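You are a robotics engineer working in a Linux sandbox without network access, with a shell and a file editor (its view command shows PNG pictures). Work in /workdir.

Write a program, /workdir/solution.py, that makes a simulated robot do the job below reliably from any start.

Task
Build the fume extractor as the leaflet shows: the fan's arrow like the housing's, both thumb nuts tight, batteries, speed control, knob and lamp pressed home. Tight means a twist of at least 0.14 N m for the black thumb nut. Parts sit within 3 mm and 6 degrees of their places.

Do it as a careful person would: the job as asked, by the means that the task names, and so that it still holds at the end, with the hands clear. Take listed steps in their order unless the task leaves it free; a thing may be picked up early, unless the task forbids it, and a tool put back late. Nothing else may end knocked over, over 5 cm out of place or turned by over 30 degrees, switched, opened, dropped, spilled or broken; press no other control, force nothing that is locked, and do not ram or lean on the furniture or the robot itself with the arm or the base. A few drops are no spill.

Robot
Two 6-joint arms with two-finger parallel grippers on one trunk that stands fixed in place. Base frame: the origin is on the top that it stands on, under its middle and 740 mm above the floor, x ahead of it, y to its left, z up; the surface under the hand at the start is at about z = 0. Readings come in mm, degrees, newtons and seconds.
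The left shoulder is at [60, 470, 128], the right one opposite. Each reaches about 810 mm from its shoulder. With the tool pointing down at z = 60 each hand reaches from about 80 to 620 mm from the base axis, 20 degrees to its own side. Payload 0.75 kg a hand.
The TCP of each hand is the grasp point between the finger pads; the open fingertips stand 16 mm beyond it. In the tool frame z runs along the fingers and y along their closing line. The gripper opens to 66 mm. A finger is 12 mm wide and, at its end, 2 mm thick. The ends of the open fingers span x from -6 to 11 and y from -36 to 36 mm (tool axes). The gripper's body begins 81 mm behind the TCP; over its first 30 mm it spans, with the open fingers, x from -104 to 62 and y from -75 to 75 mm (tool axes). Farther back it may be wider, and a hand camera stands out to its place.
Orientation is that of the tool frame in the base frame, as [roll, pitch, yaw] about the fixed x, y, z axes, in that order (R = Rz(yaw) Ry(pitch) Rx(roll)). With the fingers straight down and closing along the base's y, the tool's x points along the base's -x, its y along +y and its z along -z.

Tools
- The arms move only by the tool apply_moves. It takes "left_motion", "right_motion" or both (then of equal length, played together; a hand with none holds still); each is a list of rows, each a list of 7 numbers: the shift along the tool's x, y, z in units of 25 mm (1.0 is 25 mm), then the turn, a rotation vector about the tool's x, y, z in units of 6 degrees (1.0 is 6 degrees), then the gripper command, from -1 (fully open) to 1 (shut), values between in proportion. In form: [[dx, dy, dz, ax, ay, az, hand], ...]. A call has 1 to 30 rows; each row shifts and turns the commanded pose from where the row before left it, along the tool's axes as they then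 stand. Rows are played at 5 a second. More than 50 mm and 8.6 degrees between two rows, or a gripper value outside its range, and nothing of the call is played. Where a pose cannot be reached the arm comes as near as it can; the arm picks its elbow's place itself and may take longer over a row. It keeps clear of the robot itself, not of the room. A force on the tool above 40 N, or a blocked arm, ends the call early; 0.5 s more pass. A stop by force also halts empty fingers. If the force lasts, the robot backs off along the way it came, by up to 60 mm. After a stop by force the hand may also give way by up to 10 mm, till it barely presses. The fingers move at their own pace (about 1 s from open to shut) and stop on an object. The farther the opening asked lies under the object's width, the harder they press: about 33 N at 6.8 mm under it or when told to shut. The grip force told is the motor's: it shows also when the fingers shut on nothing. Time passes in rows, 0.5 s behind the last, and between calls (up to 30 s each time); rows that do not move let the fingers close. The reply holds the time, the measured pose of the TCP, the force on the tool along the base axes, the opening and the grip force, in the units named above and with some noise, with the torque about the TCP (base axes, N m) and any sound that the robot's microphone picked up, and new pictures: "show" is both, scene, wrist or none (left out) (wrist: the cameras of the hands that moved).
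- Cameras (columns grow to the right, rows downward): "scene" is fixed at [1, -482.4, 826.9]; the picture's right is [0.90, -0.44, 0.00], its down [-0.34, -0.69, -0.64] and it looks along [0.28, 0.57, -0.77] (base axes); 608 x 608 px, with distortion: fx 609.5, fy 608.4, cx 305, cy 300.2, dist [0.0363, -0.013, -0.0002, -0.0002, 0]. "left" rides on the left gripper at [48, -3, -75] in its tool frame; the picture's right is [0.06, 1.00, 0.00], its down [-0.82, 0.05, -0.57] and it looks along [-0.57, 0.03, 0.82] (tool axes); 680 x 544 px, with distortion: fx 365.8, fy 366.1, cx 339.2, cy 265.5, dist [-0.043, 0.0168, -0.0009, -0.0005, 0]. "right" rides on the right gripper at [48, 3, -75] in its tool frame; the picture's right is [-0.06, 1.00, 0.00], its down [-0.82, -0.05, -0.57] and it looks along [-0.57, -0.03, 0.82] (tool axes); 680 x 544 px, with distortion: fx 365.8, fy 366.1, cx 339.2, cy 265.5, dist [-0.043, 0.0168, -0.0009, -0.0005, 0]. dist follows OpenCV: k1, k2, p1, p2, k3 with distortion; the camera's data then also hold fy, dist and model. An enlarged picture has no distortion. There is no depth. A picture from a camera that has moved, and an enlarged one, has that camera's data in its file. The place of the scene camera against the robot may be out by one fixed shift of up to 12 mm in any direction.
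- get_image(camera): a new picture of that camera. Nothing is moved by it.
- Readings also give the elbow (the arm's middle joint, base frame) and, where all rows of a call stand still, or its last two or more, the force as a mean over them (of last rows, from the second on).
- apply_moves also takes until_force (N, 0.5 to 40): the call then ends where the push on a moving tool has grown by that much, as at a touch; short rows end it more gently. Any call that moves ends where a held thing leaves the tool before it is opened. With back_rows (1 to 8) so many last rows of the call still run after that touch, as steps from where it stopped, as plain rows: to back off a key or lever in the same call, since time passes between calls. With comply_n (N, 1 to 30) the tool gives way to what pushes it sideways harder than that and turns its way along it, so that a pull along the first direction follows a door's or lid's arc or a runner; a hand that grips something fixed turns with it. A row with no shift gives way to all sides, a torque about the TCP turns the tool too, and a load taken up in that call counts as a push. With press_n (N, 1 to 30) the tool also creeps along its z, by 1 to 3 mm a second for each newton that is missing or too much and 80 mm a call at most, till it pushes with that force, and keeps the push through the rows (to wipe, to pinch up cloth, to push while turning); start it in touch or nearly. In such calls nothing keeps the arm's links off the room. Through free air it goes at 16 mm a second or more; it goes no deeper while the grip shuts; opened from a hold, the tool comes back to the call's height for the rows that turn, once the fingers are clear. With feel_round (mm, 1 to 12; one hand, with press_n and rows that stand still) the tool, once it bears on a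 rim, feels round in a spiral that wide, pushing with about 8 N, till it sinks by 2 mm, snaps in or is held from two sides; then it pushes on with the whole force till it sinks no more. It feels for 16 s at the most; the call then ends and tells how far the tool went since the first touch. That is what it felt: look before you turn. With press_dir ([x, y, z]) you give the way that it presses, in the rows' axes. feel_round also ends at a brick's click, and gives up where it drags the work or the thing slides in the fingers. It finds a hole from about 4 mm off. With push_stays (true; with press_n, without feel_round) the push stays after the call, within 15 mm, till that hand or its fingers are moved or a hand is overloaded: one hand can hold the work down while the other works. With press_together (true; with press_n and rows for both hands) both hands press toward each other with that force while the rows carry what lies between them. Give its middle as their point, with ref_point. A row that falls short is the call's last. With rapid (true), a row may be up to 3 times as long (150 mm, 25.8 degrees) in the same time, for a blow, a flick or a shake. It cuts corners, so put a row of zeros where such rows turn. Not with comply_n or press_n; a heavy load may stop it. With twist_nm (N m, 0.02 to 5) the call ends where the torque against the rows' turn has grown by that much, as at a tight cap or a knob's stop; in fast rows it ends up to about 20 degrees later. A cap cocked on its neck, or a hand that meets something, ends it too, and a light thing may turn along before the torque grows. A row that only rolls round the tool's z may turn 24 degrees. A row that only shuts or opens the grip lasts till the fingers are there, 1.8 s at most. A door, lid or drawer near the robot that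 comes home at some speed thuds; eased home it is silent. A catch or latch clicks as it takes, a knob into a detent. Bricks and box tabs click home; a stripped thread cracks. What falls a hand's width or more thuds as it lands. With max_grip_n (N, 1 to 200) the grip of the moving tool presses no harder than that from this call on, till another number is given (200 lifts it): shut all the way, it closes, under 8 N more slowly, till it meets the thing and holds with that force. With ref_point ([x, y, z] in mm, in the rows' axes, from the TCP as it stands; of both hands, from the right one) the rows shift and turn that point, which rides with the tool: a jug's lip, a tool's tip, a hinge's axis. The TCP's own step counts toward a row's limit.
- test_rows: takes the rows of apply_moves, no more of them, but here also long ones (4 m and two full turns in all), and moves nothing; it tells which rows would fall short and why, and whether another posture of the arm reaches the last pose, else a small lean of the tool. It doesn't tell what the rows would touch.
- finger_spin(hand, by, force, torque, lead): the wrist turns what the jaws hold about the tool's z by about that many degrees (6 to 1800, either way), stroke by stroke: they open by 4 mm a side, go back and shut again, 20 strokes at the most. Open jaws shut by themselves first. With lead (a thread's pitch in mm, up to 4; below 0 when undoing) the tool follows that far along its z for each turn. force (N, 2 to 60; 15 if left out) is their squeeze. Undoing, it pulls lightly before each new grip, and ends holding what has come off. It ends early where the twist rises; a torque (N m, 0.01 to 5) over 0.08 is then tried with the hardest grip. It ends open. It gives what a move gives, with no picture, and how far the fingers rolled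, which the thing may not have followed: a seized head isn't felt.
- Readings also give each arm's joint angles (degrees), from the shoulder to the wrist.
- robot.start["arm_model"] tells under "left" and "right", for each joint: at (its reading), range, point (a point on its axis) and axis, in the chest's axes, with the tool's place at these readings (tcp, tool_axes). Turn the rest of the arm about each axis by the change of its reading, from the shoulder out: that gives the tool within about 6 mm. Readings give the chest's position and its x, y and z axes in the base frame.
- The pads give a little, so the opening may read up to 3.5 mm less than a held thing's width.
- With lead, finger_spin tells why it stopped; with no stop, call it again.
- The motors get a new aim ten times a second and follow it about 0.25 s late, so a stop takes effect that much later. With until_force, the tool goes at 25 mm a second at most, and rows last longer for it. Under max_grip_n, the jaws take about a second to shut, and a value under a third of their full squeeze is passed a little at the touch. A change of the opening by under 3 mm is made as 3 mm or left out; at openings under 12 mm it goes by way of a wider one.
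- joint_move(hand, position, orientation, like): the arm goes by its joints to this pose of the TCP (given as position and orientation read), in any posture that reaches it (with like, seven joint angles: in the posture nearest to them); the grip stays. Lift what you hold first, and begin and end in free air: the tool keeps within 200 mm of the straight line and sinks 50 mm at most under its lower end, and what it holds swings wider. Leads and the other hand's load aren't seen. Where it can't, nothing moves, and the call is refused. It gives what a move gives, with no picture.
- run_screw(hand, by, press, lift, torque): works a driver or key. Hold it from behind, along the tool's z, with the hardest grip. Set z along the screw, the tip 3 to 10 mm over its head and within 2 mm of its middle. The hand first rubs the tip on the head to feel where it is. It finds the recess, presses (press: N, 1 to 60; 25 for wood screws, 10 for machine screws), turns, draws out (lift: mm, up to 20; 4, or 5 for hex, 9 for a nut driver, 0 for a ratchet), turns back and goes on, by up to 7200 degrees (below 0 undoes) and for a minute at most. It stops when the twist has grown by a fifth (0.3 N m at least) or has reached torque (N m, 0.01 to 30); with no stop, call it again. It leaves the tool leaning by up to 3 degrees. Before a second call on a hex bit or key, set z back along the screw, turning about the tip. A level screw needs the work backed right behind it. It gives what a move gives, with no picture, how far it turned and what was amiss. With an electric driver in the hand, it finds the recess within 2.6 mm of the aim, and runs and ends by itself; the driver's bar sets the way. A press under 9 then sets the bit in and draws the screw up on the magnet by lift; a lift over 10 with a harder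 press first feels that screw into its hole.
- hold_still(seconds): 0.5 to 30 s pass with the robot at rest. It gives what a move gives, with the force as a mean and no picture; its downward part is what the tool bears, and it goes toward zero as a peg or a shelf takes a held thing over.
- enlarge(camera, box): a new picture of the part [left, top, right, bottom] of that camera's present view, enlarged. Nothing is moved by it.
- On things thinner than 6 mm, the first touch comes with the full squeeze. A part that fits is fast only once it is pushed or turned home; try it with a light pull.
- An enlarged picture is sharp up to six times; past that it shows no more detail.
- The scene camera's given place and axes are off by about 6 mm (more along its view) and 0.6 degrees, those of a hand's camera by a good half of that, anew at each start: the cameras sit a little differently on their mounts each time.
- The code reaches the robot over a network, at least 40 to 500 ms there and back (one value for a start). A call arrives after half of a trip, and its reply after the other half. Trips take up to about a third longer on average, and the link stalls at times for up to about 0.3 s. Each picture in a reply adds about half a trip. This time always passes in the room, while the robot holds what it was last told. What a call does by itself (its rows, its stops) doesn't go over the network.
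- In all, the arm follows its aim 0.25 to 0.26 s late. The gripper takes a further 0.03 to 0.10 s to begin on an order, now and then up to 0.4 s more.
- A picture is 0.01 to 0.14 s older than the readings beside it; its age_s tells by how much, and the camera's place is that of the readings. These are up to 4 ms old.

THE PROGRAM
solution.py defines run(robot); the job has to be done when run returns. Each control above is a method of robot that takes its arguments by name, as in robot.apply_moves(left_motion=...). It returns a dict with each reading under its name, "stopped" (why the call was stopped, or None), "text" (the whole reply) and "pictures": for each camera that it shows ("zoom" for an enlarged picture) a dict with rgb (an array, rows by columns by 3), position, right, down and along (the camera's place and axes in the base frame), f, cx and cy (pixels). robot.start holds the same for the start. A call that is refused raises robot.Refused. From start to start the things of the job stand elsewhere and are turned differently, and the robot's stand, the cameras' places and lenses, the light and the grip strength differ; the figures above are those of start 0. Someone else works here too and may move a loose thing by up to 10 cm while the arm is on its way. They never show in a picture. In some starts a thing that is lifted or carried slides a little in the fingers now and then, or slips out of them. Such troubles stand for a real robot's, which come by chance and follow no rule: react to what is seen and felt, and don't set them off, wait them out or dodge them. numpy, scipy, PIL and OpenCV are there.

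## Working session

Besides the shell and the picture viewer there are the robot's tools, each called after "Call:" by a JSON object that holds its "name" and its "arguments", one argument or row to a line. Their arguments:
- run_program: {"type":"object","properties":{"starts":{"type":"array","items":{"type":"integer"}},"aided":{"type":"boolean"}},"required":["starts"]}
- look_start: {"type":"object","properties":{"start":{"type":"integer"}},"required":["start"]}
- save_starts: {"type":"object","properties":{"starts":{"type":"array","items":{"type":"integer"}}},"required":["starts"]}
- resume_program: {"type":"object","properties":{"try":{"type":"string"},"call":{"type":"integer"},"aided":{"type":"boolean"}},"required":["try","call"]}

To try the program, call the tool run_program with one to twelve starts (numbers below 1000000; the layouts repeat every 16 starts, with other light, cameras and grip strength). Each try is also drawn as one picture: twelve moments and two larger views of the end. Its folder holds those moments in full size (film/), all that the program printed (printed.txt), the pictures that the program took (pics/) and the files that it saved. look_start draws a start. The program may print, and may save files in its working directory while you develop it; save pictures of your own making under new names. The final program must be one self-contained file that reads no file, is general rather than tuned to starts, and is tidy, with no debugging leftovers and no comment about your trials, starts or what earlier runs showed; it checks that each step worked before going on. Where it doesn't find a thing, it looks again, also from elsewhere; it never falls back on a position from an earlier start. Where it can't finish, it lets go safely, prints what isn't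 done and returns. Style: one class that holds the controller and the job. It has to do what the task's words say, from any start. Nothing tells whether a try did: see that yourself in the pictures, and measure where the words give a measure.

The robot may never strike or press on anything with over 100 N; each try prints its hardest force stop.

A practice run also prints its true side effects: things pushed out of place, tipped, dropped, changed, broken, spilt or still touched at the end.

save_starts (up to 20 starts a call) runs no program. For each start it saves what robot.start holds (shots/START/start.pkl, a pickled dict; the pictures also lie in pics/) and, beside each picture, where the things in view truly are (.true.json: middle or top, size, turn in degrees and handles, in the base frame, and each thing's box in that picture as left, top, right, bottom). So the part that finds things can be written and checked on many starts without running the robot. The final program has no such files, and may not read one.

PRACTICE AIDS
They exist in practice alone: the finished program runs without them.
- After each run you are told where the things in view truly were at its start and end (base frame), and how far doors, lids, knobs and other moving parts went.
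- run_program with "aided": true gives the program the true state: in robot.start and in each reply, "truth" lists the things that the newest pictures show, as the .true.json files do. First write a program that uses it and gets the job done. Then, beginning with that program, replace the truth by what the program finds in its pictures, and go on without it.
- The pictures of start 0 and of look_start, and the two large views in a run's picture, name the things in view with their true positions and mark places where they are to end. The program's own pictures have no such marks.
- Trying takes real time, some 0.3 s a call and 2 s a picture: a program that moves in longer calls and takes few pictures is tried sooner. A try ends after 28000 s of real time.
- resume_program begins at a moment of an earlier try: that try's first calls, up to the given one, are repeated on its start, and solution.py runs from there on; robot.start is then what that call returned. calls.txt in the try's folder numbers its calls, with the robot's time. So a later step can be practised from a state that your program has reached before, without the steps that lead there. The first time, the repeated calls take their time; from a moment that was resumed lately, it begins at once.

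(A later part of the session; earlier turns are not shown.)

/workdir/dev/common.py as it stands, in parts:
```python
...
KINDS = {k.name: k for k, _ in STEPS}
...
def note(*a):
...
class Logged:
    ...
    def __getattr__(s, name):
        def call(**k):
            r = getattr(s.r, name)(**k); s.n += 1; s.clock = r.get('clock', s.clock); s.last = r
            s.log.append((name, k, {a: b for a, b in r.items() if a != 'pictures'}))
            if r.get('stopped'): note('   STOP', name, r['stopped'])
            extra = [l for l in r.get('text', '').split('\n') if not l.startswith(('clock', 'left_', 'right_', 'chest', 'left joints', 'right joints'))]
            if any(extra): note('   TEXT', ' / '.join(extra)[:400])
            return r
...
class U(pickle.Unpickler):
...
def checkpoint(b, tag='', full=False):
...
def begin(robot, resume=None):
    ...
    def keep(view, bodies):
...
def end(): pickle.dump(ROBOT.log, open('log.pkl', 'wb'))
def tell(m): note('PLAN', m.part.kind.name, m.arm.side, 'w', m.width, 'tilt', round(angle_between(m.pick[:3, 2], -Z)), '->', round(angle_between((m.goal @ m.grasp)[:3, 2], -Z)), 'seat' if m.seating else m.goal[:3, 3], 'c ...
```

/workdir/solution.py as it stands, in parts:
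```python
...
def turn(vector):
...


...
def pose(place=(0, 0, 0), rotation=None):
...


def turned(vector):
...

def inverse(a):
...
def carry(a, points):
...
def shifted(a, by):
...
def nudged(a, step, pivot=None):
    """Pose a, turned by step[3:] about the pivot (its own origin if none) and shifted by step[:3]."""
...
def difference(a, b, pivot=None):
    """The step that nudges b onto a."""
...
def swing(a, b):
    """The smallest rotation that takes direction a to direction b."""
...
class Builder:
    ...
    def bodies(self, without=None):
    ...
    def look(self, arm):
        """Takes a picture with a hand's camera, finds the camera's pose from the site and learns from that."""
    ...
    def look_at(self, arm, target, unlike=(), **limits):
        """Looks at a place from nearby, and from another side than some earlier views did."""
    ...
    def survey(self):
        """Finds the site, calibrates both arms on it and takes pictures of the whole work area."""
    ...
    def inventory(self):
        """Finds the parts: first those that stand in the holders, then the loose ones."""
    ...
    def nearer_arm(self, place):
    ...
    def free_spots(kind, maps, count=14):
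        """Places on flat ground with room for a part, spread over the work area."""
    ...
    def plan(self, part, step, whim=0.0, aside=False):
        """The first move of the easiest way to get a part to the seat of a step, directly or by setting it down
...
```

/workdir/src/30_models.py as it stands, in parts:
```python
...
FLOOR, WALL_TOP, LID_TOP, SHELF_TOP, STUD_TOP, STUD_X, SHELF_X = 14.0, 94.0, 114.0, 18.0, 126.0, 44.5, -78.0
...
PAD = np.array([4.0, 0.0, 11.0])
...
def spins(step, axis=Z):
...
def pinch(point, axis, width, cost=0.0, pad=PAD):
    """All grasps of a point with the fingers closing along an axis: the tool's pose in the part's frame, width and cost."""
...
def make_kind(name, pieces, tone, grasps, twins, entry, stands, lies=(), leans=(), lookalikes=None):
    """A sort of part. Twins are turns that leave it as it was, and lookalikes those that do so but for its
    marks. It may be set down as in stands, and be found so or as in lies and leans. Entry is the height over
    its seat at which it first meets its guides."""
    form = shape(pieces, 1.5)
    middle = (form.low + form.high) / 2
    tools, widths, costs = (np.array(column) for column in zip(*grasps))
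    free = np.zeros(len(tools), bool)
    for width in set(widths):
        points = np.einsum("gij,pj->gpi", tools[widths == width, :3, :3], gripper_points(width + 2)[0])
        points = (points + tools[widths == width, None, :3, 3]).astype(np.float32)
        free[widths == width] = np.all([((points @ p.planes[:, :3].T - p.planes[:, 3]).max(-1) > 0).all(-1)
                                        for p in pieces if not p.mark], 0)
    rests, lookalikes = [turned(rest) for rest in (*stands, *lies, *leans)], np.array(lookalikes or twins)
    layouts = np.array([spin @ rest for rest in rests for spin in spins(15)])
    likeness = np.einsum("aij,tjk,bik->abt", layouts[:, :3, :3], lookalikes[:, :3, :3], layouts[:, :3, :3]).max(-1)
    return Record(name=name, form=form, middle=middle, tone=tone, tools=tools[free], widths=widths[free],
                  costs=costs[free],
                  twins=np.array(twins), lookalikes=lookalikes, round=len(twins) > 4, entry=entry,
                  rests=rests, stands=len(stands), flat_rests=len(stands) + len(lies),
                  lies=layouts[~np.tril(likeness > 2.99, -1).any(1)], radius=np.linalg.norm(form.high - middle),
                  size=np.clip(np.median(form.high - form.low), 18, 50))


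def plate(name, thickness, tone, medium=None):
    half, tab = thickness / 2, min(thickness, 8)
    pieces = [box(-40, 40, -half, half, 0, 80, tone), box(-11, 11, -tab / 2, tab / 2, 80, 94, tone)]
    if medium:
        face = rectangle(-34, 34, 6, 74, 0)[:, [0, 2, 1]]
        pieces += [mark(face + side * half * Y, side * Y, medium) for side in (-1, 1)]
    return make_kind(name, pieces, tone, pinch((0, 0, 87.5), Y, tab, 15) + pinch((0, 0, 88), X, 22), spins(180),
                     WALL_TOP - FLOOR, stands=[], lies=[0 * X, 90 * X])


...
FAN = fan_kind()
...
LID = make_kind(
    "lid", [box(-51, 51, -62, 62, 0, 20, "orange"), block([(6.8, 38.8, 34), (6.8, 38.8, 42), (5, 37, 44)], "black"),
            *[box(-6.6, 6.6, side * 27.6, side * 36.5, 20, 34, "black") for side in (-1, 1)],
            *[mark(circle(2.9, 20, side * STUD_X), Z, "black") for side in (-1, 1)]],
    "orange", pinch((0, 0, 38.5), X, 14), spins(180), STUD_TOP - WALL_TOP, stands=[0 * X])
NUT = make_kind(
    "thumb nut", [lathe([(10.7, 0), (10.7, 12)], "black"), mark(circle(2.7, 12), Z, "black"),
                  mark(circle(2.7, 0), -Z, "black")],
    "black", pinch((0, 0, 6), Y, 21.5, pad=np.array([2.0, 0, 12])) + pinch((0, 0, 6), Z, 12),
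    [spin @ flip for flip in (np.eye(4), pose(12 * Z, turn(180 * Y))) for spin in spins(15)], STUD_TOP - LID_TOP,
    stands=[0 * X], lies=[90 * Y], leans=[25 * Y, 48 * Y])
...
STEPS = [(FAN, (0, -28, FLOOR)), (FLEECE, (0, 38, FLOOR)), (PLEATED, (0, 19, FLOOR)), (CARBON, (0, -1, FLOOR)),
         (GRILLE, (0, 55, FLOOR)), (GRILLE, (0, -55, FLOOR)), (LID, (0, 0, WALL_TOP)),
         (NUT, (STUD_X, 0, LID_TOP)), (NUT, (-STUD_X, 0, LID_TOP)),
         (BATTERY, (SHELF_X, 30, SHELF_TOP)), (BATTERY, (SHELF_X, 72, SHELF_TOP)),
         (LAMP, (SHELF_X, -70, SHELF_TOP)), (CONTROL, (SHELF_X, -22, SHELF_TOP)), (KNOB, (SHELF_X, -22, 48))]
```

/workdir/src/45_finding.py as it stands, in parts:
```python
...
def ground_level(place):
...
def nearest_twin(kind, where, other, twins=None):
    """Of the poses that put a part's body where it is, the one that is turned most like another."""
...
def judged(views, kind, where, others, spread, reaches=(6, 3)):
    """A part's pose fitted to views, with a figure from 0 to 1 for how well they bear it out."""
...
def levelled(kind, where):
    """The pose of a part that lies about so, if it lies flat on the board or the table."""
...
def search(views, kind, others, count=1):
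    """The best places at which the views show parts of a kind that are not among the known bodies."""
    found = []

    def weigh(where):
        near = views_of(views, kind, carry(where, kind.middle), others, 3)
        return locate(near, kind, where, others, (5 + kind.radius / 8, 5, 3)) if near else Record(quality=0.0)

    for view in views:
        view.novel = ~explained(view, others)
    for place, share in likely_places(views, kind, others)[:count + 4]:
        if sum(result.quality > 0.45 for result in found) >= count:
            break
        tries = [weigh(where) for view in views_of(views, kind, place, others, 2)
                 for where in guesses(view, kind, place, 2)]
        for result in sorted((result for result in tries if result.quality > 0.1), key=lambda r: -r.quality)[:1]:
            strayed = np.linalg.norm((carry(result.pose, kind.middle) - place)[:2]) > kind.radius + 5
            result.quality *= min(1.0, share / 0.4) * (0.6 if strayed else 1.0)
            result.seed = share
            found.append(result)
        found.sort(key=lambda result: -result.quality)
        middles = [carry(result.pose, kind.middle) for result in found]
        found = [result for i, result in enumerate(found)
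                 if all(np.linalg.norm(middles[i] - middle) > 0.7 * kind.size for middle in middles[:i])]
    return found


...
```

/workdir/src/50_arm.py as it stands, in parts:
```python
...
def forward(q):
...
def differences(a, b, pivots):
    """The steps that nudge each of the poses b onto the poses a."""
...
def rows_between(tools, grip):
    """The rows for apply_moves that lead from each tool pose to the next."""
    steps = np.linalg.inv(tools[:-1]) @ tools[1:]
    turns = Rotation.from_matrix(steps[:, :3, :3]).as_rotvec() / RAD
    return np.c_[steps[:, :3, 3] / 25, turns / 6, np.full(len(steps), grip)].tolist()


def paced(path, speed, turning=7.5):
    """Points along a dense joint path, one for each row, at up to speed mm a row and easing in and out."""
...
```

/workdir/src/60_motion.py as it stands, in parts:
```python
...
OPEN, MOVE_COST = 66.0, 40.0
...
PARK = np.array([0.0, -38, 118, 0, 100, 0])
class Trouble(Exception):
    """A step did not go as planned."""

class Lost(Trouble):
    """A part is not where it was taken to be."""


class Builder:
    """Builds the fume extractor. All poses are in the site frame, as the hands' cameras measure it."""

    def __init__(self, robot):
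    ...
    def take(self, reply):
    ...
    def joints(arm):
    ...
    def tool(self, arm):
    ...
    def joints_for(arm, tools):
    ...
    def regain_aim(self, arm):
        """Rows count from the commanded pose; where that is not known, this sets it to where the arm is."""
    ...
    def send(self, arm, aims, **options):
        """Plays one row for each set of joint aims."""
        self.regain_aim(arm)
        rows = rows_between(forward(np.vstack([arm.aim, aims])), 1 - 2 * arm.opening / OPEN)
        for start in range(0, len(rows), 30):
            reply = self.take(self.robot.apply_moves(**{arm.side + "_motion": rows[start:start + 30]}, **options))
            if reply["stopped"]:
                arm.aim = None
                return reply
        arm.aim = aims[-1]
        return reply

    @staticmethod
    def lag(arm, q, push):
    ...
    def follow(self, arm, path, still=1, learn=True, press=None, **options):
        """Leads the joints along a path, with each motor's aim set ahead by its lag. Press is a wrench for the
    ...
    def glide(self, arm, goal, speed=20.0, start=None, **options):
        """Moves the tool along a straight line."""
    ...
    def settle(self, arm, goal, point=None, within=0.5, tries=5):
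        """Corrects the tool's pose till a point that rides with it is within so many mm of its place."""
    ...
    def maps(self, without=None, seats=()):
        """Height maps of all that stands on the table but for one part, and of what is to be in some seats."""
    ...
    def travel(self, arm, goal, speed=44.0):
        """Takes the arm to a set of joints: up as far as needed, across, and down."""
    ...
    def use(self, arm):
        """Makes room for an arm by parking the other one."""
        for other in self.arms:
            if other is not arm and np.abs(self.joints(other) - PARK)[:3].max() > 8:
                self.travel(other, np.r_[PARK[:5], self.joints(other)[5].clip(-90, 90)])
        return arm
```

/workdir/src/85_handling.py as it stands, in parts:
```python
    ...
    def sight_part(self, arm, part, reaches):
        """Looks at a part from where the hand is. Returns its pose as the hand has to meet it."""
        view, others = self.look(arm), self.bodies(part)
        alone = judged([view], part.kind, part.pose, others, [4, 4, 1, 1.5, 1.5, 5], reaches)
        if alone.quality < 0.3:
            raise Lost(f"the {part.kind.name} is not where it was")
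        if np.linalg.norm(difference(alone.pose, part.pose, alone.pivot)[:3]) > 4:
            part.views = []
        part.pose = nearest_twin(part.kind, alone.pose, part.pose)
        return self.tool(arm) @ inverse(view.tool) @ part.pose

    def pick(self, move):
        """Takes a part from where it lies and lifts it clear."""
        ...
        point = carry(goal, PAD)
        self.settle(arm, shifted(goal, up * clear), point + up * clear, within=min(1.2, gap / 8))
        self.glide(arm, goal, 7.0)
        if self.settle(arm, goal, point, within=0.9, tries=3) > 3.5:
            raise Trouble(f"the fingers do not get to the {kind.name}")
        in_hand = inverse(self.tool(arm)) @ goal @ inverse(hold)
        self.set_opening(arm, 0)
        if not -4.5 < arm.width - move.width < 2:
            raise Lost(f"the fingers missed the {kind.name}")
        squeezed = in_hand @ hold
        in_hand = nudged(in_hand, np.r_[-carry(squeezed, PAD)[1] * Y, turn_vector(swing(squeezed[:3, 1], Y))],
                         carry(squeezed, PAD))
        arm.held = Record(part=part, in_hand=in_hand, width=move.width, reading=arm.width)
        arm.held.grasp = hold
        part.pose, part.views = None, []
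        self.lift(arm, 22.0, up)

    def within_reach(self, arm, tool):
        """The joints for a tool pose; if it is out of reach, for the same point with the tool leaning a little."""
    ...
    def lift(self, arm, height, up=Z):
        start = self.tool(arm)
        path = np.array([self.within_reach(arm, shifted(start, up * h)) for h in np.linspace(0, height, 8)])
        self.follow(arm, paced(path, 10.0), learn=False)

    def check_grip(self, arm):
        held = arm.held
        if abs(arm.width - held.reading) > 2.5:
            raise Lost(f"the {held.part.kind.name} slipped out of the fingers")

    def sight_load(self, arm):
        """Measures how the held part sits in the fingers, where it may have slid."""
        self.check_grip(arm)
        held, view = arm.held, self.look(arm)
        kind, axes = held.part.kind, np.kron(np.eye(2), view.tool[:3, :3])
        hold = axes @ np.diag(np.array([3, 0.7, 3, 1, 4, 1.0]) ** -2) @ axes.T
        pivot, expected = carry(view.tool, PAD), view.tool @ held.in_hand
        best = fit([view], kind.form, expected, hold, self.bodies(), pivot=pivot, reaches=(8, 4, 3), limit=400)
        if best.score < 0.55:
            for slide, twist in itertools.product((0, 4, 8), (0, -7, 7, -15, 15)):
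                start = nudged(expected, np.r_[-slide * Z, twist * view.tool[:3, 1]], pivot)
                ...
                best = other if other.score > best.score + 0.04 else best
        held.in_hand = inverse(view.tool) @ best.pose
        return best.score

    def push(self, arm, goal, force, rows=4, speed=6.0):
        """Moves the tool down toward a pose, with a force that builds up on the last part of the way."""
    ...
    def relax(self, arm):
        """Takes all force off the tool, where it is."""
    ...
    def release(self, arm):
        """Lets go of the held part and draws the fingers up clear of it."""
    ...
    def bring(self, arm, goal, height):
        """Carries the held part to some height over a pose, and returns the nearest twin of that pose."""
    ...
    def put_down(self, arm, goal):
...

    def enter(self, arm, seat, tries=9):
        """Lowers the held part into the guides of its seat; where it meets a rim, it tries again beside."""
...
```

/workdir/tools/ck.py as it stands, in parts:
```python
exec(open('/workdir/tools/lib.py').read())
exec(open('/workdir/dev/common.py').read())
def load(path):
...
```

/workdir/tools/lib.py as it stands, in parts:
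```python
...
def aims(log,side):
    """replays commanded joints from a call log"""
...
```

```bash
cd /workdir; python3 - <<'E'
import re
def sub(f,a,b,n=1):
    s=open(f).read(); assert a in s,(f,a); open(f,'w').write(s.replace(a,b,n))
# models
sub('src/30_models.py','''        free[widths == width] = np.all([((points @ p.planes[:, :3].T - p.planes[:, 3]).max(-1) > 0).all(-1)
                                        for p in pieces if not p.mark], 0)
''','''        free[widths == width] = np.all([((points @ p.planes[:, :3].T - p.planes[:, 3]).max(-1) > 0).all(-1)
                                        for p in pieces if not p.mark], 0)
    free &= np.einsum("gci,gi->gc", form.corners - tools[:, None, :3, 3], tools[:, :3, 2]).min(1) > -28
''')
sub('src/30_models.py','''    return make_kind(name, pieces, tone, pinch((0, 0, 87.5), Y, tab, 15) + pinch((0, 0, 88), X, 22), spins(180),
                     WALL_TOP - FLOOR, stands=[], lies=[0 * X, 90 * X])
''','''    grasps = pinch((0, 0, 87.5), Y, tab, 15) + pinch((0, 0, 87), X, 22) + [
        grasp for side in (-1, 1) for corner in (1.0, 8.0)
        for grasp in pinch((0, side * (tab / 2 - 0.8), 86), X, 22, 25 - thickness, np.array([corner, 0, 14]))]
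    return make_kind(name, pieces, tone, grasps, spins(180), WALL_TOP - FLOOR, stands=[90 * X], lies=[0 * X])
''')
# motion
sub('src/60_motion.py','''        rows = rows_between(forward(np.vstack([arm.aim, aims])), 1 - 2 * arm.opening / OPEN)
        for start in range(0, len(rows), 30):
            reply = self.take(self.robot.apply_moves(**{arm.side + "_motion": rows[start:start + 30]}, **options))
            if reply["stopped"]:
                arm.aim = None
                return reply
        arm.aim = aims[-1]
        return reply
''','''        rows = rows_between(forward(np.vstack([arm.aim, aims])), 1 - 2 * arm.opening / OPEN)
        for start in range(0, len(rows), 30):
            reply = self.take(self.robot.apply_moves(**{arm.side + "_motion": rows[start:start + 30]}, **options))
            if reply["stopped"]:
                break
        arm.aim = None if reply["stopped"] or "press_n" in options else aims[-1]
        if arm.held and arm.opening == 0 and abs(arm.width - arm.held.reading) > 2.5:
            raise Lost(f"the {arm.held.part.kind.name} slipped out of the fingers", arm.held.part)
        return reply
''')
sub('src/60_motion.py','''class Lost(Trouble):
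    """A part is not where it was taken to be."""
''','''class Lost(Trouble):
    """A part is not where it was taken to be."""

    def __init__(self, text, part):
        super().__init__(text)
        self.part = part
''')
sub('src/60_motion.py','''                self.travel(other, np.r_[PARK[:5], self.joints(other)[5].clip(-90, 90)])''','''                self.travel(other, PARK)''')
sub('src/50_arm.py','''    """The rows for apply_moves that lead from each tool pose to the next."""
    steps = np.linalg.inv(tools[:-1]) @ tools[1:]
''','''    """The rows for apply_moves that lead from each tool pose to the next; long steps are divided."""
    gaps = differences(tools[1:], tools[:-1], tools[:-1, :3, 3])
    counts = 1 + np.linalg.norm(gaps.reshape(-1, 2, 3), axis=2) // [49.5, 8.5]
    tools = np.array([nudged(tool, gap * share) for tool, gap, count in zip(tools, gaps, counts.max(1))
                      for share in np.arange(count) / count] + [tools[-1]])
    steps = np.linalg.inv(tools[:-1]) @ tools[1:]
''')
sub('src/45_finding.py','''            result.seed = share
''','')
sub('src/85_handling.py','''raise Lost(f"the {part.kind.name} is not where it was")''','''raise Lost(f"the {part.kind.name} is not where it was", part)''')
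sub('src/85_handling.py','''raise Lost(f"the fingers missed the {kind.name}")''','''raise Lost(f"the fingers missed the {kind.name}", part)''')
sub('src/85_handling.py','''    def check_grip(self, arm):
        held = arm.held
        if abs(arm.width - held.reading) > 2.5:
            raise Lost(f"the {held.part.kind.name} slipped out of the fingers")

''','')
sub('src/85_handling.py','''        self.check_grip(arm)
''','')
sub('src/85_handling.py','''        held.in_hand = inverse(view.tool) @ best.pose
''','''        if best.score > 0.35:
            held.in_hand = inverse(view.tool) @ best.pose
''')
sub('src/85_handling.py','''        arm.held = Record(part=part, in_hand=in_hand, width=move.width, reading=arm.width)
        arm.held.grasp = hold
''','''        arm.held = Record(part=part, in_hand=in_hand, width=move.width, reading=arm.width, origin=part.pose)
        arm.held.grasp = hold
''')
sub('src/85_handling.py','''        self.follow(arm, paced(path, 10.0), learn=False)
''','''        self.follow(arm, paced(np.unwrap(path, axis=0, period=360), 10.0), learn=False)
''')
s=open('src/85_handling.py').read()
i=s.index('    def enter(self')
open('src/85_handling.py','w').write(s[:i].rstrip()+'\n\n')
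E
cat > src/87_fitting.py <<'E'
    # ------------------------------------------------------------ fitting

    def height_over(self, arm, seat):
        return (self.tool(arm) @ arm.held.in_hand)[2, 3] - seat[2, 3]

    def line_up(self, arm, place, learn=True):
        """Brings the held part to a pose as exactly as the arm can."""
        held = arm.held
        self.glide(arm, place @ inverse(held.in_hand), 8.0, learn=learn)
        self.sight_load(arm)
        place = nearest_twin(held.part.kind, place, self.tool(arm) @ held.in_hand)
        self.settle(arm, place @ inverse(held.in_hand), place[:3, 3], within=0.55, tries=6)

    def enter(self, arm, seat, tries=9):
        """Lowers the held part into the guides of its seat; where it meets a rim, it tries again beside."""
        held, entry = arm.held, arm.held.part.kind.entry
        depth = min(7.0, entry - 2)
        for attempt in range(tries):
            above = shifted(seat, Z * (entry + 3) + spiral(attempt))
            self.line_up(arm, above, learn=attempt == 0)
            self.push(arm, shifted(above, -Z * (3 + depth)) @ inverse(held.in_hand), 2.0, rows=1, speed=3.0)
            if self.height_over(arm, seat) < entry - 3:
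                return
        raise Trouble(f"the {held.part.kind.name} does not go into its seat")

    def lower(self, arm, seat):
        """Lowers the held part along its guides, a little at a time so that a jam builds up no great force."""
        jams = 0
        while jams < 3:
            wanted = max(self.height_over(arm, seat) - 15, -1)
            self.push(arm, shifted(seat, Z * wanted) @ inverse(arm.held.in_hand), 4.0, rows=1, speed=10.0)
            if self.height_over(arm, seat) > wanted + 8:
                jams += 1
                self.line_up(arm, shifted(seat, Z * (self.height_over(arm, seat) + 4)), learn=False)
            elif wanted < 0:
                return
        raise Trouble(f"the {arm.held.part.kind.name} jams on the way into its seat")

    def press(self, arm, force, rows=10):
        """Presses straight down with a force."""
        self.regain_aim(arm)
        down = -self.tool(arm)[2, :3]
        return self.send(arm, np.tile(arm.aim, (rows, 1)), press_n=force, press_dir=down.tolist())

E
python3 - <<'E'
s=open('/workdir/src/55_room.py').read()
s=s.rstrip()+'''


def spiral(attempt):
    """The small sideways offset for an attempt at a seat; the first two have none."""
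    return turn(Z * 137.5 * attempt) @ X * 0.5 * np.sqrt(max(attempt - 1, 0))


'''
open('/workdir/src/55_room.py','w').write(s)
E
python3 - <<'E'
def sub(f,a,b,n=1):
    s=open(f).read(); assert a in s,(f,a); open(f,'w').write(s.replace(a,b,n))
sub('/workdir/dev/common.py',"""('clock', 'left_', 'right_', 'chest', 'left joints', 'right joints'))]""","""('clock', 'left_', 'right_', 'chest', 'left joints', 'right joints', 'stops so far'))]""")
open('/workdir/dev/common.py','a').write('''def which_start(robot):
    def key(s): return np.r_[s['left_position'], s['right_position'], s['pictures']['scene']['position']]
    return int(np.argmin([np.abs(key(pickle.load(open(f'/workdir/shots/{i}/start.pkl', 'rb'))) - key(robot.start)).sum() for i in range(16)]))
''')
E
cat > dev/expB.py <<'E'
def verify(b, arm, part, seat):
    v = b.look(arm); r = judged([v], part.kind, part.pose, b.bodies(part), [2, 2, 3, 2, 2, 2], (10, 6, 3)); part.pose = r.pose; b.keep(v)
    note('VERIFY', part.kind.name, f'q{r.quality:.2f} s{r.score:.2f}', difference(r.pose, seat))
def presses(b):
    arm = b.use(b.arms[1]); arm.opening = 0
    spot = [s for s in b.free_spots(LID, b.maps(), 30) if s[1] < 0][0]; note('spot', spot)
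    for tilt in ((0, 0, 0), (0, -35, 0), (35, 0, 0)):
        t = pose((*spot, ground_level(spot)), turn(tilt) @ turn(180 * Y)) @ pose((-4, 0, -16))
        b.travel(arm, b.within_reach(arm, shifted(t, 20 * Z))); b.glide(arm, shifted(t, 4 * Z), 5.0); b.push(arm, shifted(t, -2 * Z), 3)
        q = b.joints(arm); note('PRESS', tilt, q)
        for w in ((0, 0, -8), (0, 0, -16), (4, 0, -16), (-4, 0, -16), (0, 4, -16), (0, -4, -16), (0, 0, -22), (0, 0, -8)):
            b.follow(arm, np.tile(q, (2, 1)), still=3, press=np.tile(np.r_[w, 0, 0, 0], (2, 1)))
            note(w, 'F', arm.force, 'moved', difference(b.tool(arm), t, carry(t, PAD)))
        b.relax(arm)
        b.press(arm, 20); note('press_n 20', 'F', arm.force, 'moved', difference(b.tool(arm), t, carry(t, PAD)))
        b.lift(arm, 30)
def poke(b, fan):
    c = carry(fan.pose, FAN.middle); arm = b.use(b.nearer_arm(c))
    v = b.look_at(arm, c, distance=(130, 160), slant=20); b.keep(v)
    arm.opening = 0
    for r, a in ((27, 0), (27, 25), (31, 45), (33, 80)):
        p = c + turn(Z * a) @ X * r + 12.5 * Z
        t = pose(p, turn(Z * (a + 270)) @ turn(180 * Y)) @ pose((-4.5, 0, -16))
        b.travel(arm, b.within_reach(arm, shifted(t, 15 * Z))); b.glide(arm, shifted(t, 4 * Z), 5.0); b.settle(arm, shifted(t, 4 * Z), tries=2)
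        note('POKE', r, a); b.push(arm, shifted(t, -8 * Z), 3); b.keep(b.look(arm)); b.relax(arm); b.lift(arm, 30)
def nut(b, arm, goal):
    held = arm.held
    q = b.joints(arm); q[5] = -140; b.travel(arm, q)
    goal = b.tool(arm) @ held.in_hand; goal = pose(STEPS[b.step][1], swing(goal[:3, 2], Z * np.sign(goal[2, 2])) @ goal[:3, :3])
    if goal[2, 2] < 0: held.in_hand = held.in_hand @ pose(12 * Z, turn(180 * Y)); goal = goal @ turned(180 * Y)
    b.line_up(arm, shifted(goal, 15 * Z)); goal = nearest_twin(NUT, goal, b.tool(arm) @ held.in_hand)
    b.push(arm, shifted(goal, 9 * Z) @ inverse(held.in_hand), 3.0, rows=1, speed=3.0); note('NUT height', b.height_over(arm, goal)); b.sight_load(arm)
    h = b.height_over(arm, goal)
    for k in range(2):
        tools = np.array([shifted(nudged(goal, np.r_[0, 0, 0, 0, 0, -a]), Z * (h - 1 - a / 360)) @ inverse(held.in_hand) for a in np.arange(0, 141, 7.0) + 140 * k])
        path = b.joints_for(arm, tools); b.follow(arm, path, press=np.tile([0, 0, -3.0, 0, 0, 0], (len(path), 1)))
        note('NUT turned; height', b.height_over(arm, goal), 'xy', (b.tool(arm) @ held.in_hand)[:2, 3], 'F', arm.force, b.joints(arm), ROBOT.last[arm.side + '_torque'])
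    b.relax(arm); note('relaxed', b.height_over(arm, goal)); t = b.tool(arm)
    b.glide(arm, shifted(t, 5 * Z), 3.0, learn=False); note('pulled', b.height_over(arm, goal), arm.force); b.sight_load(arm)
    b.glide(arm, shifted(t, -1 * Z), 3.0, learn=False); note('back', b.height_over(arm, goal)); checkpoint(b, 'nut started')
    part = held.part; in_hand = held.in_hand; arm.held = None
    for k in range(6):
        r = b.take(b.robot.finger_spin(hand=arm.side, by=1080, lead=0.8, torque=0.2)); arm.aim = None; arm.opening = arm.width
        note('SPIN', (b.tool(arm) @ in_hand)[:3, 3], b.joints(arm), arm.width, arm.force)
        part.pose = pose((*goal[:2, 3], (b.tool(arm) @ in_hand)[2, 3])); verify(b, arm, part, pose(goal[:3, 3]))
        if 'twist' in r['text'] or 'tight' in r['text']: break
    b.lift(arm, 35); part.fitted = True
def do_step(b, step):
    kind = STEPS[step][0]; b.step = step
    ms = [m for m in (b.plan(p, step) for p in b.parts if p.kind is kind and not p.fitted) if m]
    if not ms: raise Trouble('no plan')
    m = min(ms, key=lambda m: m.cost); part = m.part
    for _ in range(5):
        tell(m); b.pick(m)
        if m.seating: break
        b.put_down(m.arm, m.goal); verify(b, m.arm, part, part.pose); part.pose = levelled(kind, part.pose); m = b.plan(part, step)
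        if m is None: raise Trouble('no plan')
    arm = m.arm; goal = b.bring(arm, m.goal, kind.entry + 16)
    if kind is NUT: nut(b, arm, goal)
    else:
        b.enter(arm, goal); checkpoint(b, 'entered')
        if step < 9: b.lower(arm, goal)
        else:
            while b.height_over(arm, goal) > 0:
                h = b.height_over(arm, goal); b.push(arm, shifted(goal, Z * (h - 6)) @ inverse(arm.held.in_hand), 2.0, rows=1, speed=4.0); note('height', b.height_over(arm, goal))
                if b.height_over(arm, goal) > h - 1.5: break
            b.sight_load(arm)
            for f in (12, 20, 28):
                b.press(arm, f); note('PRESSED', f, 'height', b.height_over(arm, goal), difference(b.tool(arm) @ arm.held.in_hand, goal), arm.force); b.sight_load(arm); note('  height', b.height_over(arm, goal))
        b.relax(arm); b.release(arm); part.fitted = True
    verify(b, arm, part, goal); checkpoint(b, kind.name)
def run(robot):
    s = which_start(robot); b = begin(robot); note('start', s, os.getcwd())
    try:
        b.survey(); b.inventory()
        for p in b.parts[6:]: note(p.kind.name, None if p.pose is None else (carry(p.pose, p.kind.middle), p.pose[:3, 2]))
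        checkpoint(b, 'inventory', True)
        if s == 7: poke(b, b.parts[0]); presses(b); return
        for step in {3: (6, 7, 8), 5: (6, 8, 7), 6: (9, 10, 11, 12, 13), 9: (11, 12, 13, 9, 10)}[s]:
            try: do_step(b, step)
            except Trouble as e:
                note('TROUBLE', e); print('TROUBLE', step, e)
                for arm in b.arms:
                    if arm.held: b.lift(arm, 30); b.put_down(arm, arm.held.origin)
    except Trouble as e: note('TROUBLE', e); print('TROUBLE', e)
    finally: end()
E
python3 tools/build.py dev/common.py dev/expB.py; python3 -c "
import time;t=time.time();exec(open('solution.py').read());print(time.time()-t,[(k.name,len(k.tools)) for k in KINDS.values()])
r=rows_between(forward(np.array([[0,0,90,0,90,0],[0,0,90,0,90,0],[0,0,90,0,90,20.]])),1);print(np.array(r))
"
```

```text
3.1038269996643066 [('fan', 272), ('fleece filter', 261), ('pleated filter', 232), ('carbon filter', 246), ('grille', 295), ('lid', 30), ('thumb nut', 192), ('battery', 1151), ('lamp', 156), ('speed control', 576), ('knob', 96)]
[[0.   0.   0.   0.   0.   0.   1.  ]
 [0.   0.   0.   0.   0.   1.11 1.  ]
 [0.   0.   0.   0.   0.   1.11 1.  ]
 [0.   0.   0.   0.   0.   1.11 1.  ]]
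```

Call:
{"name": "run_program", "arguments": {
  "starts": [3,5,6,7,9]
}}

```text
start 3: the program ran to its end; ended at 212 s after 102 calls; force stops 0; side effects: none; picture: runs/013_start3/film.png
truly, at the start (base frame, mm): intake grille middle [278.0, 377.0, 59.0], turned -90.0 degrees; fleece filter middle [278.0, 332.0, 59.0], turned -90.0 degrees; pleated filter middle [278.0, 284.0, 59.0], turned -90.0 degrees; carbon filter middle [278.0, 232.0, 59.0], turned -90.0 degrees; extractor fan middle [147.0, 65.0, 40.0], turned -52.0 degrees; intake grille middle [393.0, 377.0, 59.0], turned -90.0 degrees; extractor lid middle [403.0, 257.0, 30.0], turned -90.0 degrees; black thumb nut middle [246.0, -164.0, 14.0], turned 91.0 degrees; slide-in battery middle [470.0, -9.0, 18.0], turned -11.0 degrees; black thumb nut middle [379.0, -238.0, 14.0], turned 142.0 degrees; slide-in battery middle [342.0, -333.0, 18.0], turned 165.0 degrees; speed control middle [138.0, -134.0, 13.0], turned -61.0 degrees; speed knob middle [457.0, -139.0, 16.0], turned -133.0 degrees; pilot lamp middle [225.0, -218.0, 16.0], turned -165.0 degrees; extractor housing middle [306.0, 22.0, 67.0], turned -90.0 degrees; extractor work board middle [338.0, 32.0, 13.0], turned -90.0 degrees
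truly, at the end (base frame, mm): intake grille middle [278.0, 377.0, 59.0], turned -90.0 degrees; fleece filter middle [278.0, 332.0, 59.0], turned -90.0 degrees; pleated filter middle [278.0, 284.0, 59.0], turned -90.0 degrees; carbon filter middle [278.0, 232.0, 59.0], turned -90.0 degrees; extractor fan middle [147.0, 65.0, 40.0], turned -52.0 degrees; intake grille middle [393.0, 377.0, 59.0], turned -90.0 degrees; extractor lid middle [333.0, 22.0, 117.0], turned -90.0 degrees; black thumb nut middle [246.0, -164.0, 14.0], turned 90.0 degrees; slide-in battery middle [470.0, -9.0, 18.0], turned -12.0 degrees; black thumb nut middle [374.0, -241.0, 14.0], turned 142.0 degrees; slide-in battery middle [342.0, -333.0, 18.0], turned 165.0 degrees; speed control middle [138.0, -134.0, 13.0], turned -61.0 degrees; speed knob middle [457.0, -139.0, 16.0], turned -133.0 degrees; pilot lamp middle [225.0, -218.0, 16.0], turned -165.0 degrees; blue work t-shirt middle [351.0, -477.0, 44.0], its own corners (two of the hem, then the upper outer ends) [[343.0, -383.0, 3.0], [370.0, -488.0, 2.0], [222.0, -396.0, 12.0], [410.0, -408.0, 1.0]], the middle of its top edge [319.0, -587.0, 5.0], 12% lying open; extractor housing middle [306.0, 22.0, 67.0], turned -90.0 degrees
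TROUBLE 7 a straight move is out of reach
TROUBLE 8 there is no free way for the arm

start 5: the program ran to its end; ended at 53 s after 19 calls; force stops 0; side effects: none; picture: runs/013_start5/film.png
truly, at the start (base frame, mm): intake grille middle [278.0, 377.0, 59.0], turned -90.0 degrees; fleece filter middle [278.0, 332.0, 59.0], turned -90.0 degrees; pleated filter middle [278.0, 284.0, 59.0], turned -90.0 degrees; carbon filter middle [278.0, 232.0, 59.0], turned -90.0 degrees; extractor fan middle [153.0, 159.0, 40.0], turned 134.0 degrees; intake grille middle [393.0, 377.0, 59.0], turned -90.0 degrees; extractor lid middle [403.0, 257.0, 30.0], turned -90.0 degrees; black thumb nut middle [203.0, -262.0, 14.0], turned 129.0 degrees; slide-in battery middle [425.0, -45.0, 18.0], turned -118.0 degrees; black thumb nut middle [280.0, -112.0, 14.0], turned 32.0 degrees; slide-in battery middle [189.0, -196.0, 17.0], turned -180.0 degrees; speed control middle [281.0, -316.0, 21.0], turned 43.0 degrees; speed knob middle [411.0, 88.0, 16.0], turned 29.0 degrees; pilot lamp middle [199.0, -122.0, 16.0], turned -147.0 degrees; blue work t-shirt middle [351.0, -477.0, 44.0], its own corners (two of the hem, then the upper outer ends) [[342.0, -383.0, 3.0], [370.0, -488.0, 2.0], [221.0, -396.0, 12.0], [410.0, -408.0, 1.0]], the middle of its top edge [318.0, -587.0, 5.0], 12% lying open; extractor housing middle [306.0, 22.0, 67.0], turned -90.0 degrees
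truly, at the end (base frame, mm): intake grille middle [278.0, 377.0, 59.0], turned -90.0 degrees; fleece filter middle [278.0, 332.0, 59.0], turned -90.0 degrees; pleated filter middle [278.0, 284.0, 59.0], turned -90.0 degrees; carbon filter middle [278.0, 232.0, 59.0], turned -90.0 degrees; extractor fan middle [153.0, 159.0, 40.0], turned 134.0 degrees; intake grille middle [393.0, 377.0, 59.0], turned -90.0 degrees; extractor lid middle [403.0, 257.0, 30.0], turned -90.0 degrees; black thumb nut middle [203.0, -262.0, 14.0], turned 129.0 degrees; slide-in battery middle [425.0, -45.0, 18.0], turned -118.0 degrees; black thumb nut middle [280.0, -112.0, 14.0], turned 32.0 degrees; slide-in battery middle [189.0, -196.0, 17.0], turned -180.0 degrees; speed control middle [281.0, -316.0, 21.0], turned 43.0 degrees; speed knob middle [411.0, 88.0, 16.0], turned 29.0 degrees; pilot lamp middle [199.0, -122.0, 16.0], turned -147.0 degrees; extractor housing middle [306.0, 22.0, 67.0], turned -90.0 degrees; blue work t-shirt middle [351.0, -477.0, 44.0], its own corners (two of the hem, then the upper outer ends) [[342.0, -383.0, 3.0], [370.0, -488.0, 2.0], [221.0, -396.0, 12.0], [410.0, -408.0, 1.0]], the middle of its top edge [318.0, -587.0, 5.0], 12% lying open
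TROUBLE there is no free way for the arm

start 6: the program ran to its end; ended at 151 s after 50 calls; force stops 0; side effects: extractor battery is still touched; picture: runs/013_start6/film.png
truly, at the start (base frame, mm): intake grille middle [278.0, 377.0, 59.0], turned -90.0 degrees; fleece filter middle [278.0, 332.0, 59.0], turned -90.0 degrees; pleated filter middle [278.0, 284.0, 59.0], turned -90.0 degrees; carbon filter middle [278.0, 232.0, 59.0], turned -90.0 degrees; extractor fan middle [169.0, 198.0, 40.0], turned 2.0 degrees; intake grille middle [393.0, 377.0, 59.0], turned -90.0 degrees; extractor lid middle [403.0, 257.0, 30.0], turned -90.0 degrees; black thumb nut middle [292.0, -188.0, 14.0], turned 115.0 degrees; slide-in battery middle [428.0, 121.0, 18.0], turned -12.0 degrees; black thumb nut middle [362.0, -282.0, 14.0], turned 46.0 degrees; slide-in battery middle [145.0, -76.0, 10.0], turned -100.0 degrees; speed control middle [180.0, -222.0, 17.0], turned -44.0 degrees; speed knob middle [460.0, -174.0, 16.0], turned -98.0 degrees; pilot lamp middle [155.0, -136.0, 8.0], turned 150.0 degrees; extractor housing middle [306.0, 22.0, 67.0], turned -90.0 degrees; extractor work board middle [338.0, 32.0, 13.0], turned -90.0 degrees
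truly, at the end (base frame, mm): intake grille middle [278.0, 377.0, 59.0], turned -90.0 degrees; fleece filter middle [278.0, 332.0, 59.0], turned -90.0 degrees; pleated filter middle [278.0, 284.0, 59.0], turned -90.0 degrees; carbon filter middle [278.0, 232.0, 59.0], turned -90.0 degrees; extractor fan middle [169.0, 198.0, 40.0], turned 2.0 degrees; intake grille middle [393.0, 377.0, 59.0], turned -90.0 degrees; extractor lid middle [403.0, 257.0, 30.0], turned -90.0 degrees; black thumb nut middle [292.0, -188.0, 14.0], turned 115.0 degrees; slide-in battery middle [428.0, 121.0, 18.0], turned -12.0 degrees; black thumb nut middle [362.0, -282.0, 14.0], turned 46.0 degrees; slide-in battery middle [145.0, -76.0, 59.0], turned -17.0 degrees; speed control middle [180.0, -222.0, 17.0], turned -44.0 degrees; speed knob middle [460.0, -174.0, 16.0], turned -98.0 degrees; pilot lamp middle [155.0, -136.0, 8.0], turned 150.0 degrees; extractor housing middle [306.0, 22.0, 67.0], turned -90.0 degrees; extractor work board middle [338.0, 32.0, 13.0], turned -90.0 degrees
TROUBLE 9 there is no free way for the arm
TROUBLE there is no free way for the arm

start 7: the program ran to its end; ended at 321 s after 116 calls; force stops 0; side effects: none; picture: runs/013_start7/film.png
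truly, at the start (base frame, mm): intake grille middle [278.0, 377.0, 59.0], turned -90.0 degrees; fleece filter middle [278.0, 332.0, 59.0], turned -90.0 degrees; pleated filter middle [278.0, 284.0, 59.0], turned -90.0 degrees; carbon filter middle [278.0, 232.0, 59.0], turned -90.0 degrees; extractor fan middle [147.0, 198.0, 13.0], turned 97.0 degrees; intake grille middle [393.0, 377.0, 59.0], turned -90.0 degrees; extractor lid middle [403.0, 257.0, 30.0], turned -90.0 degrees; black thumb nut middle [226.0, -285.0, 14.0], turned -66.0 degrees; slide-in battery middle [419.0, -21.0, 18.0], turned -110.0 degrees; black thumb nut middle [126.0, -161.0, 6.0], turned 33.0 degrees; slide-in battery middle [335.0, -313.0, 18.0], turned 105.0 degrees; speed control middle [282.0, -169.0, 21.0], turned 89.0 degrees; speed knob middle [407.0, -101.0, 16.0], turned 118.0 degrees; pilot lamp middle [213.0, -230.0, 16.0], turned -132.0 degrees; blue work t-shirt middle [351.0, -477.0, 44.0], its own corners (two of the hem, then the upper outer ends) [[342.0, -383.0, 3.0], [370.0, -488.0, 2.0], [221.0, -396.0, 12.0], [410.0, -408.0, 1.0]], the middle of its top edge [318.0, -587.0, 5.0], 12% lying open; extractor housing middle [306.0, 22.0, 67.0], turned -90.0 degrees
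truly, at the end (base frame, mm): intake grille middle [278.0, 377.0, 59.0], turned -90.0 degrees; fleece filter middle [278.0, 332.0, 59.0], turned -90.0 degrees; pleated filter middle [278.0, 284.0, 59.0], turned -90.0 degrees; carbon filter middle [278.0, 232.0, 59.0], turned -90.0 degrees; extractor fan middle [152.0, 185.0, 13.0], turned -176.0 degrees; intake grille middle [393.0, 377.0, 59.0], turned -90.0 degrees; extractor lid middle [403.0, 257.0, 30.0], turned -90.0 degrees; slide-in battery middle [419.0, -21.0, 18.0], turned -110.0 degrees; black thumb nut middle [126.0, -161.0, 6.0], turned 33.0 degrees; slide-in battery middle [335.0, -313.0, 18.0], turned 105.0 degrees; speed control middle [282.0, -169.0, 21.0], turned 89.0 degrees; speed knob middle [407.0, -101.0, 16.0], turned 118.0 degrees; pilot lamp middle [213.0, -230.0, 16.0], turned -132.0 degrees; extractor housing middle [306.0, 22.0, 67.0], turned -90.0 degrees; extractor work board middle [338.0, 32.0, 13.0], turned -90.0 degrees; blue work t-shirt middle [351.0, -477.0, 44.0], its own corners (two of the hem, then the upper outer ends) [[342.0, -383.0, 3.0], [370.0, -488.0, 2.0], [221.0, -396.0, 12.0], [410.0, -408.0, 1.0]], the middle of its top edge [318.0, -587.0, 5.0], 12% lying open
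TROUBLE a straight move is out of reach

start 9: the program ran to its end; ended at 324 s after 158 calls; force stops 0; side effects: none; picture: runs/013_start9/film.png
truly, at the start (base frame, mm): intake grille middle [278.0, 377.0, 59.0], turned -90.0 degrees; fleece filter middle [278.0, 332.0, 59.0], turned -90.0 degrees; pleated filter middle [278.0, 284.0, 59.0], turned -90.0 degrees; carbon filter middle [278.0, 232.0, 59.0], turned -90.0 degrees; extractor fan middle [149.0, 282.0, 40.0], turned 89.0 degrees; intake grille middle [393.0, 377.0, 59.0], turned -90.0 degrees; extractor lid middle [442.0, 259.0, 30.0], turned 84.0 degrees; black thumb nut middle [311.0, -233.0, 14.0], turned -114.0 degrees; slide-in battery middle [417.0, 76.0, 18.0], turned 97.0 degrees; black thumb nut middle [275.0, -299.0, 14.0], turned -61.0 degrees; slide-in battery middle [237.0, -98.0, 18.0], turned 179.0 degrees; speed control middle [349.0, -338.0, 21.0], turned 116.0 degrees; speed knob middle [459.0, -65.0, 16.0], turned 166.0 degrees; pilot lamp middle [410.0, -290.0, 16.0], turned -85.0 degrees; extractor housing middle [306.0, 22.0, 67.0], turned -90.0 degrees; extractor work board middle [338.0, 32.0, 13.0], turned -90.0 degrees
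truly, at the end (base frame, mm): intake grille middle [278.0, 377.0, 59.0], turned -90.0 degrees; fleece filter middle [278.0, 332.0, 59.0], turned -90.0 degrees; pleated filter middle [278.0, 284.0, 59.0], turned -90.0 degrees; carbon filter middle [278.0, 232.0, 59.0], turned -90.0 degrees; extractor fan middle [149.0, 282.0, 40.0], turned 89.0 degrees; intake grille middle [393.0, 377.0, 59.0], turned -90.0 degrees; extractor lid middle [442.0, 259.0, 30.0], turned 84.0 degrees; black thumb nut middle [311.0, -233.0, 14.0], turned -114.0 degrees; slide-in battery middle [417.0, 76.0, 18.0], turned 96.0 degrees; black thumb nut middle [275.0, -299.0, 14.0], turned -61.0 degrees; slide-in battery middle [113.0, -92.0, 35.0], turned -2.0 degrees; speed control middle [349.0, -337.0, 21.0], turned 116.0 degrees; speed knob middle [243.0, 28.0, 28.0], turned 1.0 degrees; pilot lamp middle [255.0, -48.0, 46.0], turned 147.0 degrees; blue work t-shirt middle [351.0, -477.0, 44.0], its own corners (two of the hem, then the upper outer ends) [[342.0, -383.0, 3.0], [370.0, -488.0, 2.0], [221.0, -396.0, 12.0], [410.0, -408.0, 1.0]], the middle of its top edge [318.0, -587.0, 5.0], 12% lying open
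TROUBLE 12 there is no free way for the arm
TROUBLE 9 there is no free way for the arm
TROUBLE 10 there is no free way for the arm
```

```bash
cd /workdir; f(){ grep -v " look " runs/013_start$1/notes.txt | sed 's/array//g; s/  */ /g' | cut -c1-190; }; f 3 | sed -n '10,200p'; echo; f 5; echo; f 6 | tail -8
```

```text
[34 74s] CHECKPOINT inventory
[34 74s] PLAN lid left w 14 tilt 0 -> 0 seat cost 8
[36 110s] part lid [ 69.81 235.13 29.78] axis [ 0. -0.01 1. ]
[38 113s] part lid [ 69.84 235.03 29.59] axis [ 0. -0. 1.]
[40 115s] settle from [ 1.04 0.72 -1.57 0.33 -0.21 -0.44] to [ 0.89 -0.1 0.45 -0.18 -0.26 -0.06]
[41 116s] settle from [ 0.7 -0.29 0.64 0.08 0.08 0.27] to [ 0.7 -0.29 0.64 0.08 0.08 0.27]
[42 118s] opening 0 13.2 moved [-0.3 0.01 -0.21 -0. 0.1 -0. ]
[46 125s] load 0.75 change [-0.09 0.15 0.11 -0.22 0.05 0.13] vs nominal [ 0.2 0.15 0.76 -0.21 -0.02 0.13] w 13.2
[48 128s] load 0.75 change [ 0.03 -0. 0.03 0.01 0.06 -0.03] vs nominal [ 0.24 0.15 0.78 -0.21 0.03 0.11] w 13.2
[53 132s] settle from [ 1.17 -0.45 -2.17 0.15 0.26 0.25] to [ 0.02 -0.03 0.39 0.12 0.1 -0.13]
[54 134s] push 2.0 miss [-0.56 1.07 -1.72 0.16 0.05 0.12] F [ 8.7 -12.9 2.5]
[54 134s] CHECKPOINT entered
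[55 136s] push 4.0 miss [-0.64 0.74 -4.09 0.27 0.13 -0.04] F [ 8.6 -14.7 2.8]
[56 138s] push 4.0 miss [-0.15 0.71 1.87 -0.22 -0.18 -0.02] F [-2.8 4.3 -1.8]
[58 140s] opening 30 30.2 moved [ 0.19 -0.8 -1.9 -0.1 -0.1 -0.02]
[60 143s] VERIFY lid q0.71 s0.75 [-0.15 0.39 0.38 0.02 0.05 0.02]
[60 143s] CHECKPOINT lid
[60 143s] PLAN thumb nut right w 21.5 tilt 12 -> 12 [-200. 120. 0.06] cost 72
[63 153s] part thumb nut [ -87.19 -185.43 13.99] axis [-0.02 -0.01 1. ]
[65 156s] part thumb nut [ -87.2 -185.57 14.05] axis [-0.03 -0.02 1. ]
[66 157s] settle from [-1.1 1.03 0.85 -0.36 1.02 0.21] to [-0.46 0.76 -0.85 0.21 0.16 0.36]
[68 160s] settle from [ 0.31 -0.78 -0.99 -0.31 -0.01 -0.09] to [-0.06 0.43 -0.65 0.04 0.12 0.04]
[69 161s] opening 0 20.1 moved [-0.1 0. 0.8 0.21 -0.05 0.09]
[73 169s] load 0.77 change [-0.25 -0.33 1.38 0.1 -0.74 0.04] vs nominal [ 0.16 -0.33 0.8 0.1 -0.78 0.04] w 20.1
[73 169s] TROUBLE a straight move is out of reach
[77 177s] load 0.78 change [ 0.13 -0.02 -0.22 0.14 -0.14 0.03] vs nominal [ 0.28 -0.35 0.58 0.24 -0.92 0.07] w 20.1
[78 179s] settle from [-0.64 -0.45 -1.08 -0.16 -0.01 0.05] to [-0.64 -0.45 -1.08 -0.16 -0.01 0.05]
[79 181s] push 1.5 miss [-0.07 0.14 -0.09 -0.02 0.01 0.15] F [1.1 1.9 6.1]
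[81 184s] opening 37.5 37.1 moved [ 0.1 -0. -0. -0. 0. -0. ]
[82 185s] PLAN thumb nut right w 21.5 tilt 0 -> 0 seat cost 13
[84 188s] part thumb nut [ 45.79 -260.4 14.15] axis [-0.01 -0. 1. ]
[86 191s] part thumb nut [ 45.68 -260.39 14.15] axis [-0.01 -0. 1. ]
[86 191s] settle from [-0.32 0.35 -1.49 0.1 -0.11 -0.14] to [-0.32 0.35 -1.49 0.1 -0.11 -0.14]
[90 196s] settle from [-0.57 -1.45 -0.05 0.07 0.03 -0.05] to [-1.18 -0.62 -0.55 -0.11 0.21 0.02]
[91 197s] opening 0 20.8 moved [ 0.81 0.5 0.71 -0.07 -0.07 -0. ]
[92 198s] TROUBLE there is no free way for the arm
[95 202s] load 0.72 change [-1.38 -0.47 3.8 0.2 -4.41 0.09] vs nominal [-2.59 -0.47 3.16 0.2 -4.63 0.09] w 20.8
[98 206s] settle from [ 1.6 2.28 1.61 0.22 -0.19 -0.24] to [-0.3 0.79 1.27 -0.03 0.04 -0.21]
[99 208s] push 1.5 miss [-2.09 -1.58 -1.49 -0.52 0.4 -0.09] F [-3.4 -2.3 2.6]
[101 210s] opening 37.5 37.8 moved [-0.2 -0.3 0. 0. 0. 0. ]

[0 0s] start 5 /workdir/runs/013_start5
[19 53s] TROUBLE there is no free way for the arm

[37 94s] PLAN battery right w 38 tilt 38 -> 52 [ -70. -150. 8.] cost 74
[41 137s] part battery [-188.48 -97.2 9.46] axis [-0.31 0.95 -0.02]
[43 140s] part battery [-188.43 -97.12 9.85] axis [-0.31 0.95 -0.01]
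[44 142s] settle from [-1.04 -1.97 -2.66 -0.22 -0.21 -0.31] to [ 0.28 0.01 1. -0.04 -0.2 0.17]
[47 146s] settle from [-0.41 -0.84 -0.85 -0.24 0.12 0.06] to [ 0.21 0.31 1.51 0.23 -0.1 -0.01]
[48 147s] opening 0 37.4 moved [ 0.09 -0.81 -0.2 -0.15 0.1 0.07]
[49 149s] TROUBLE there is no free way for the arm
[50 151s] TROUBLE there is no free way for the arm
```

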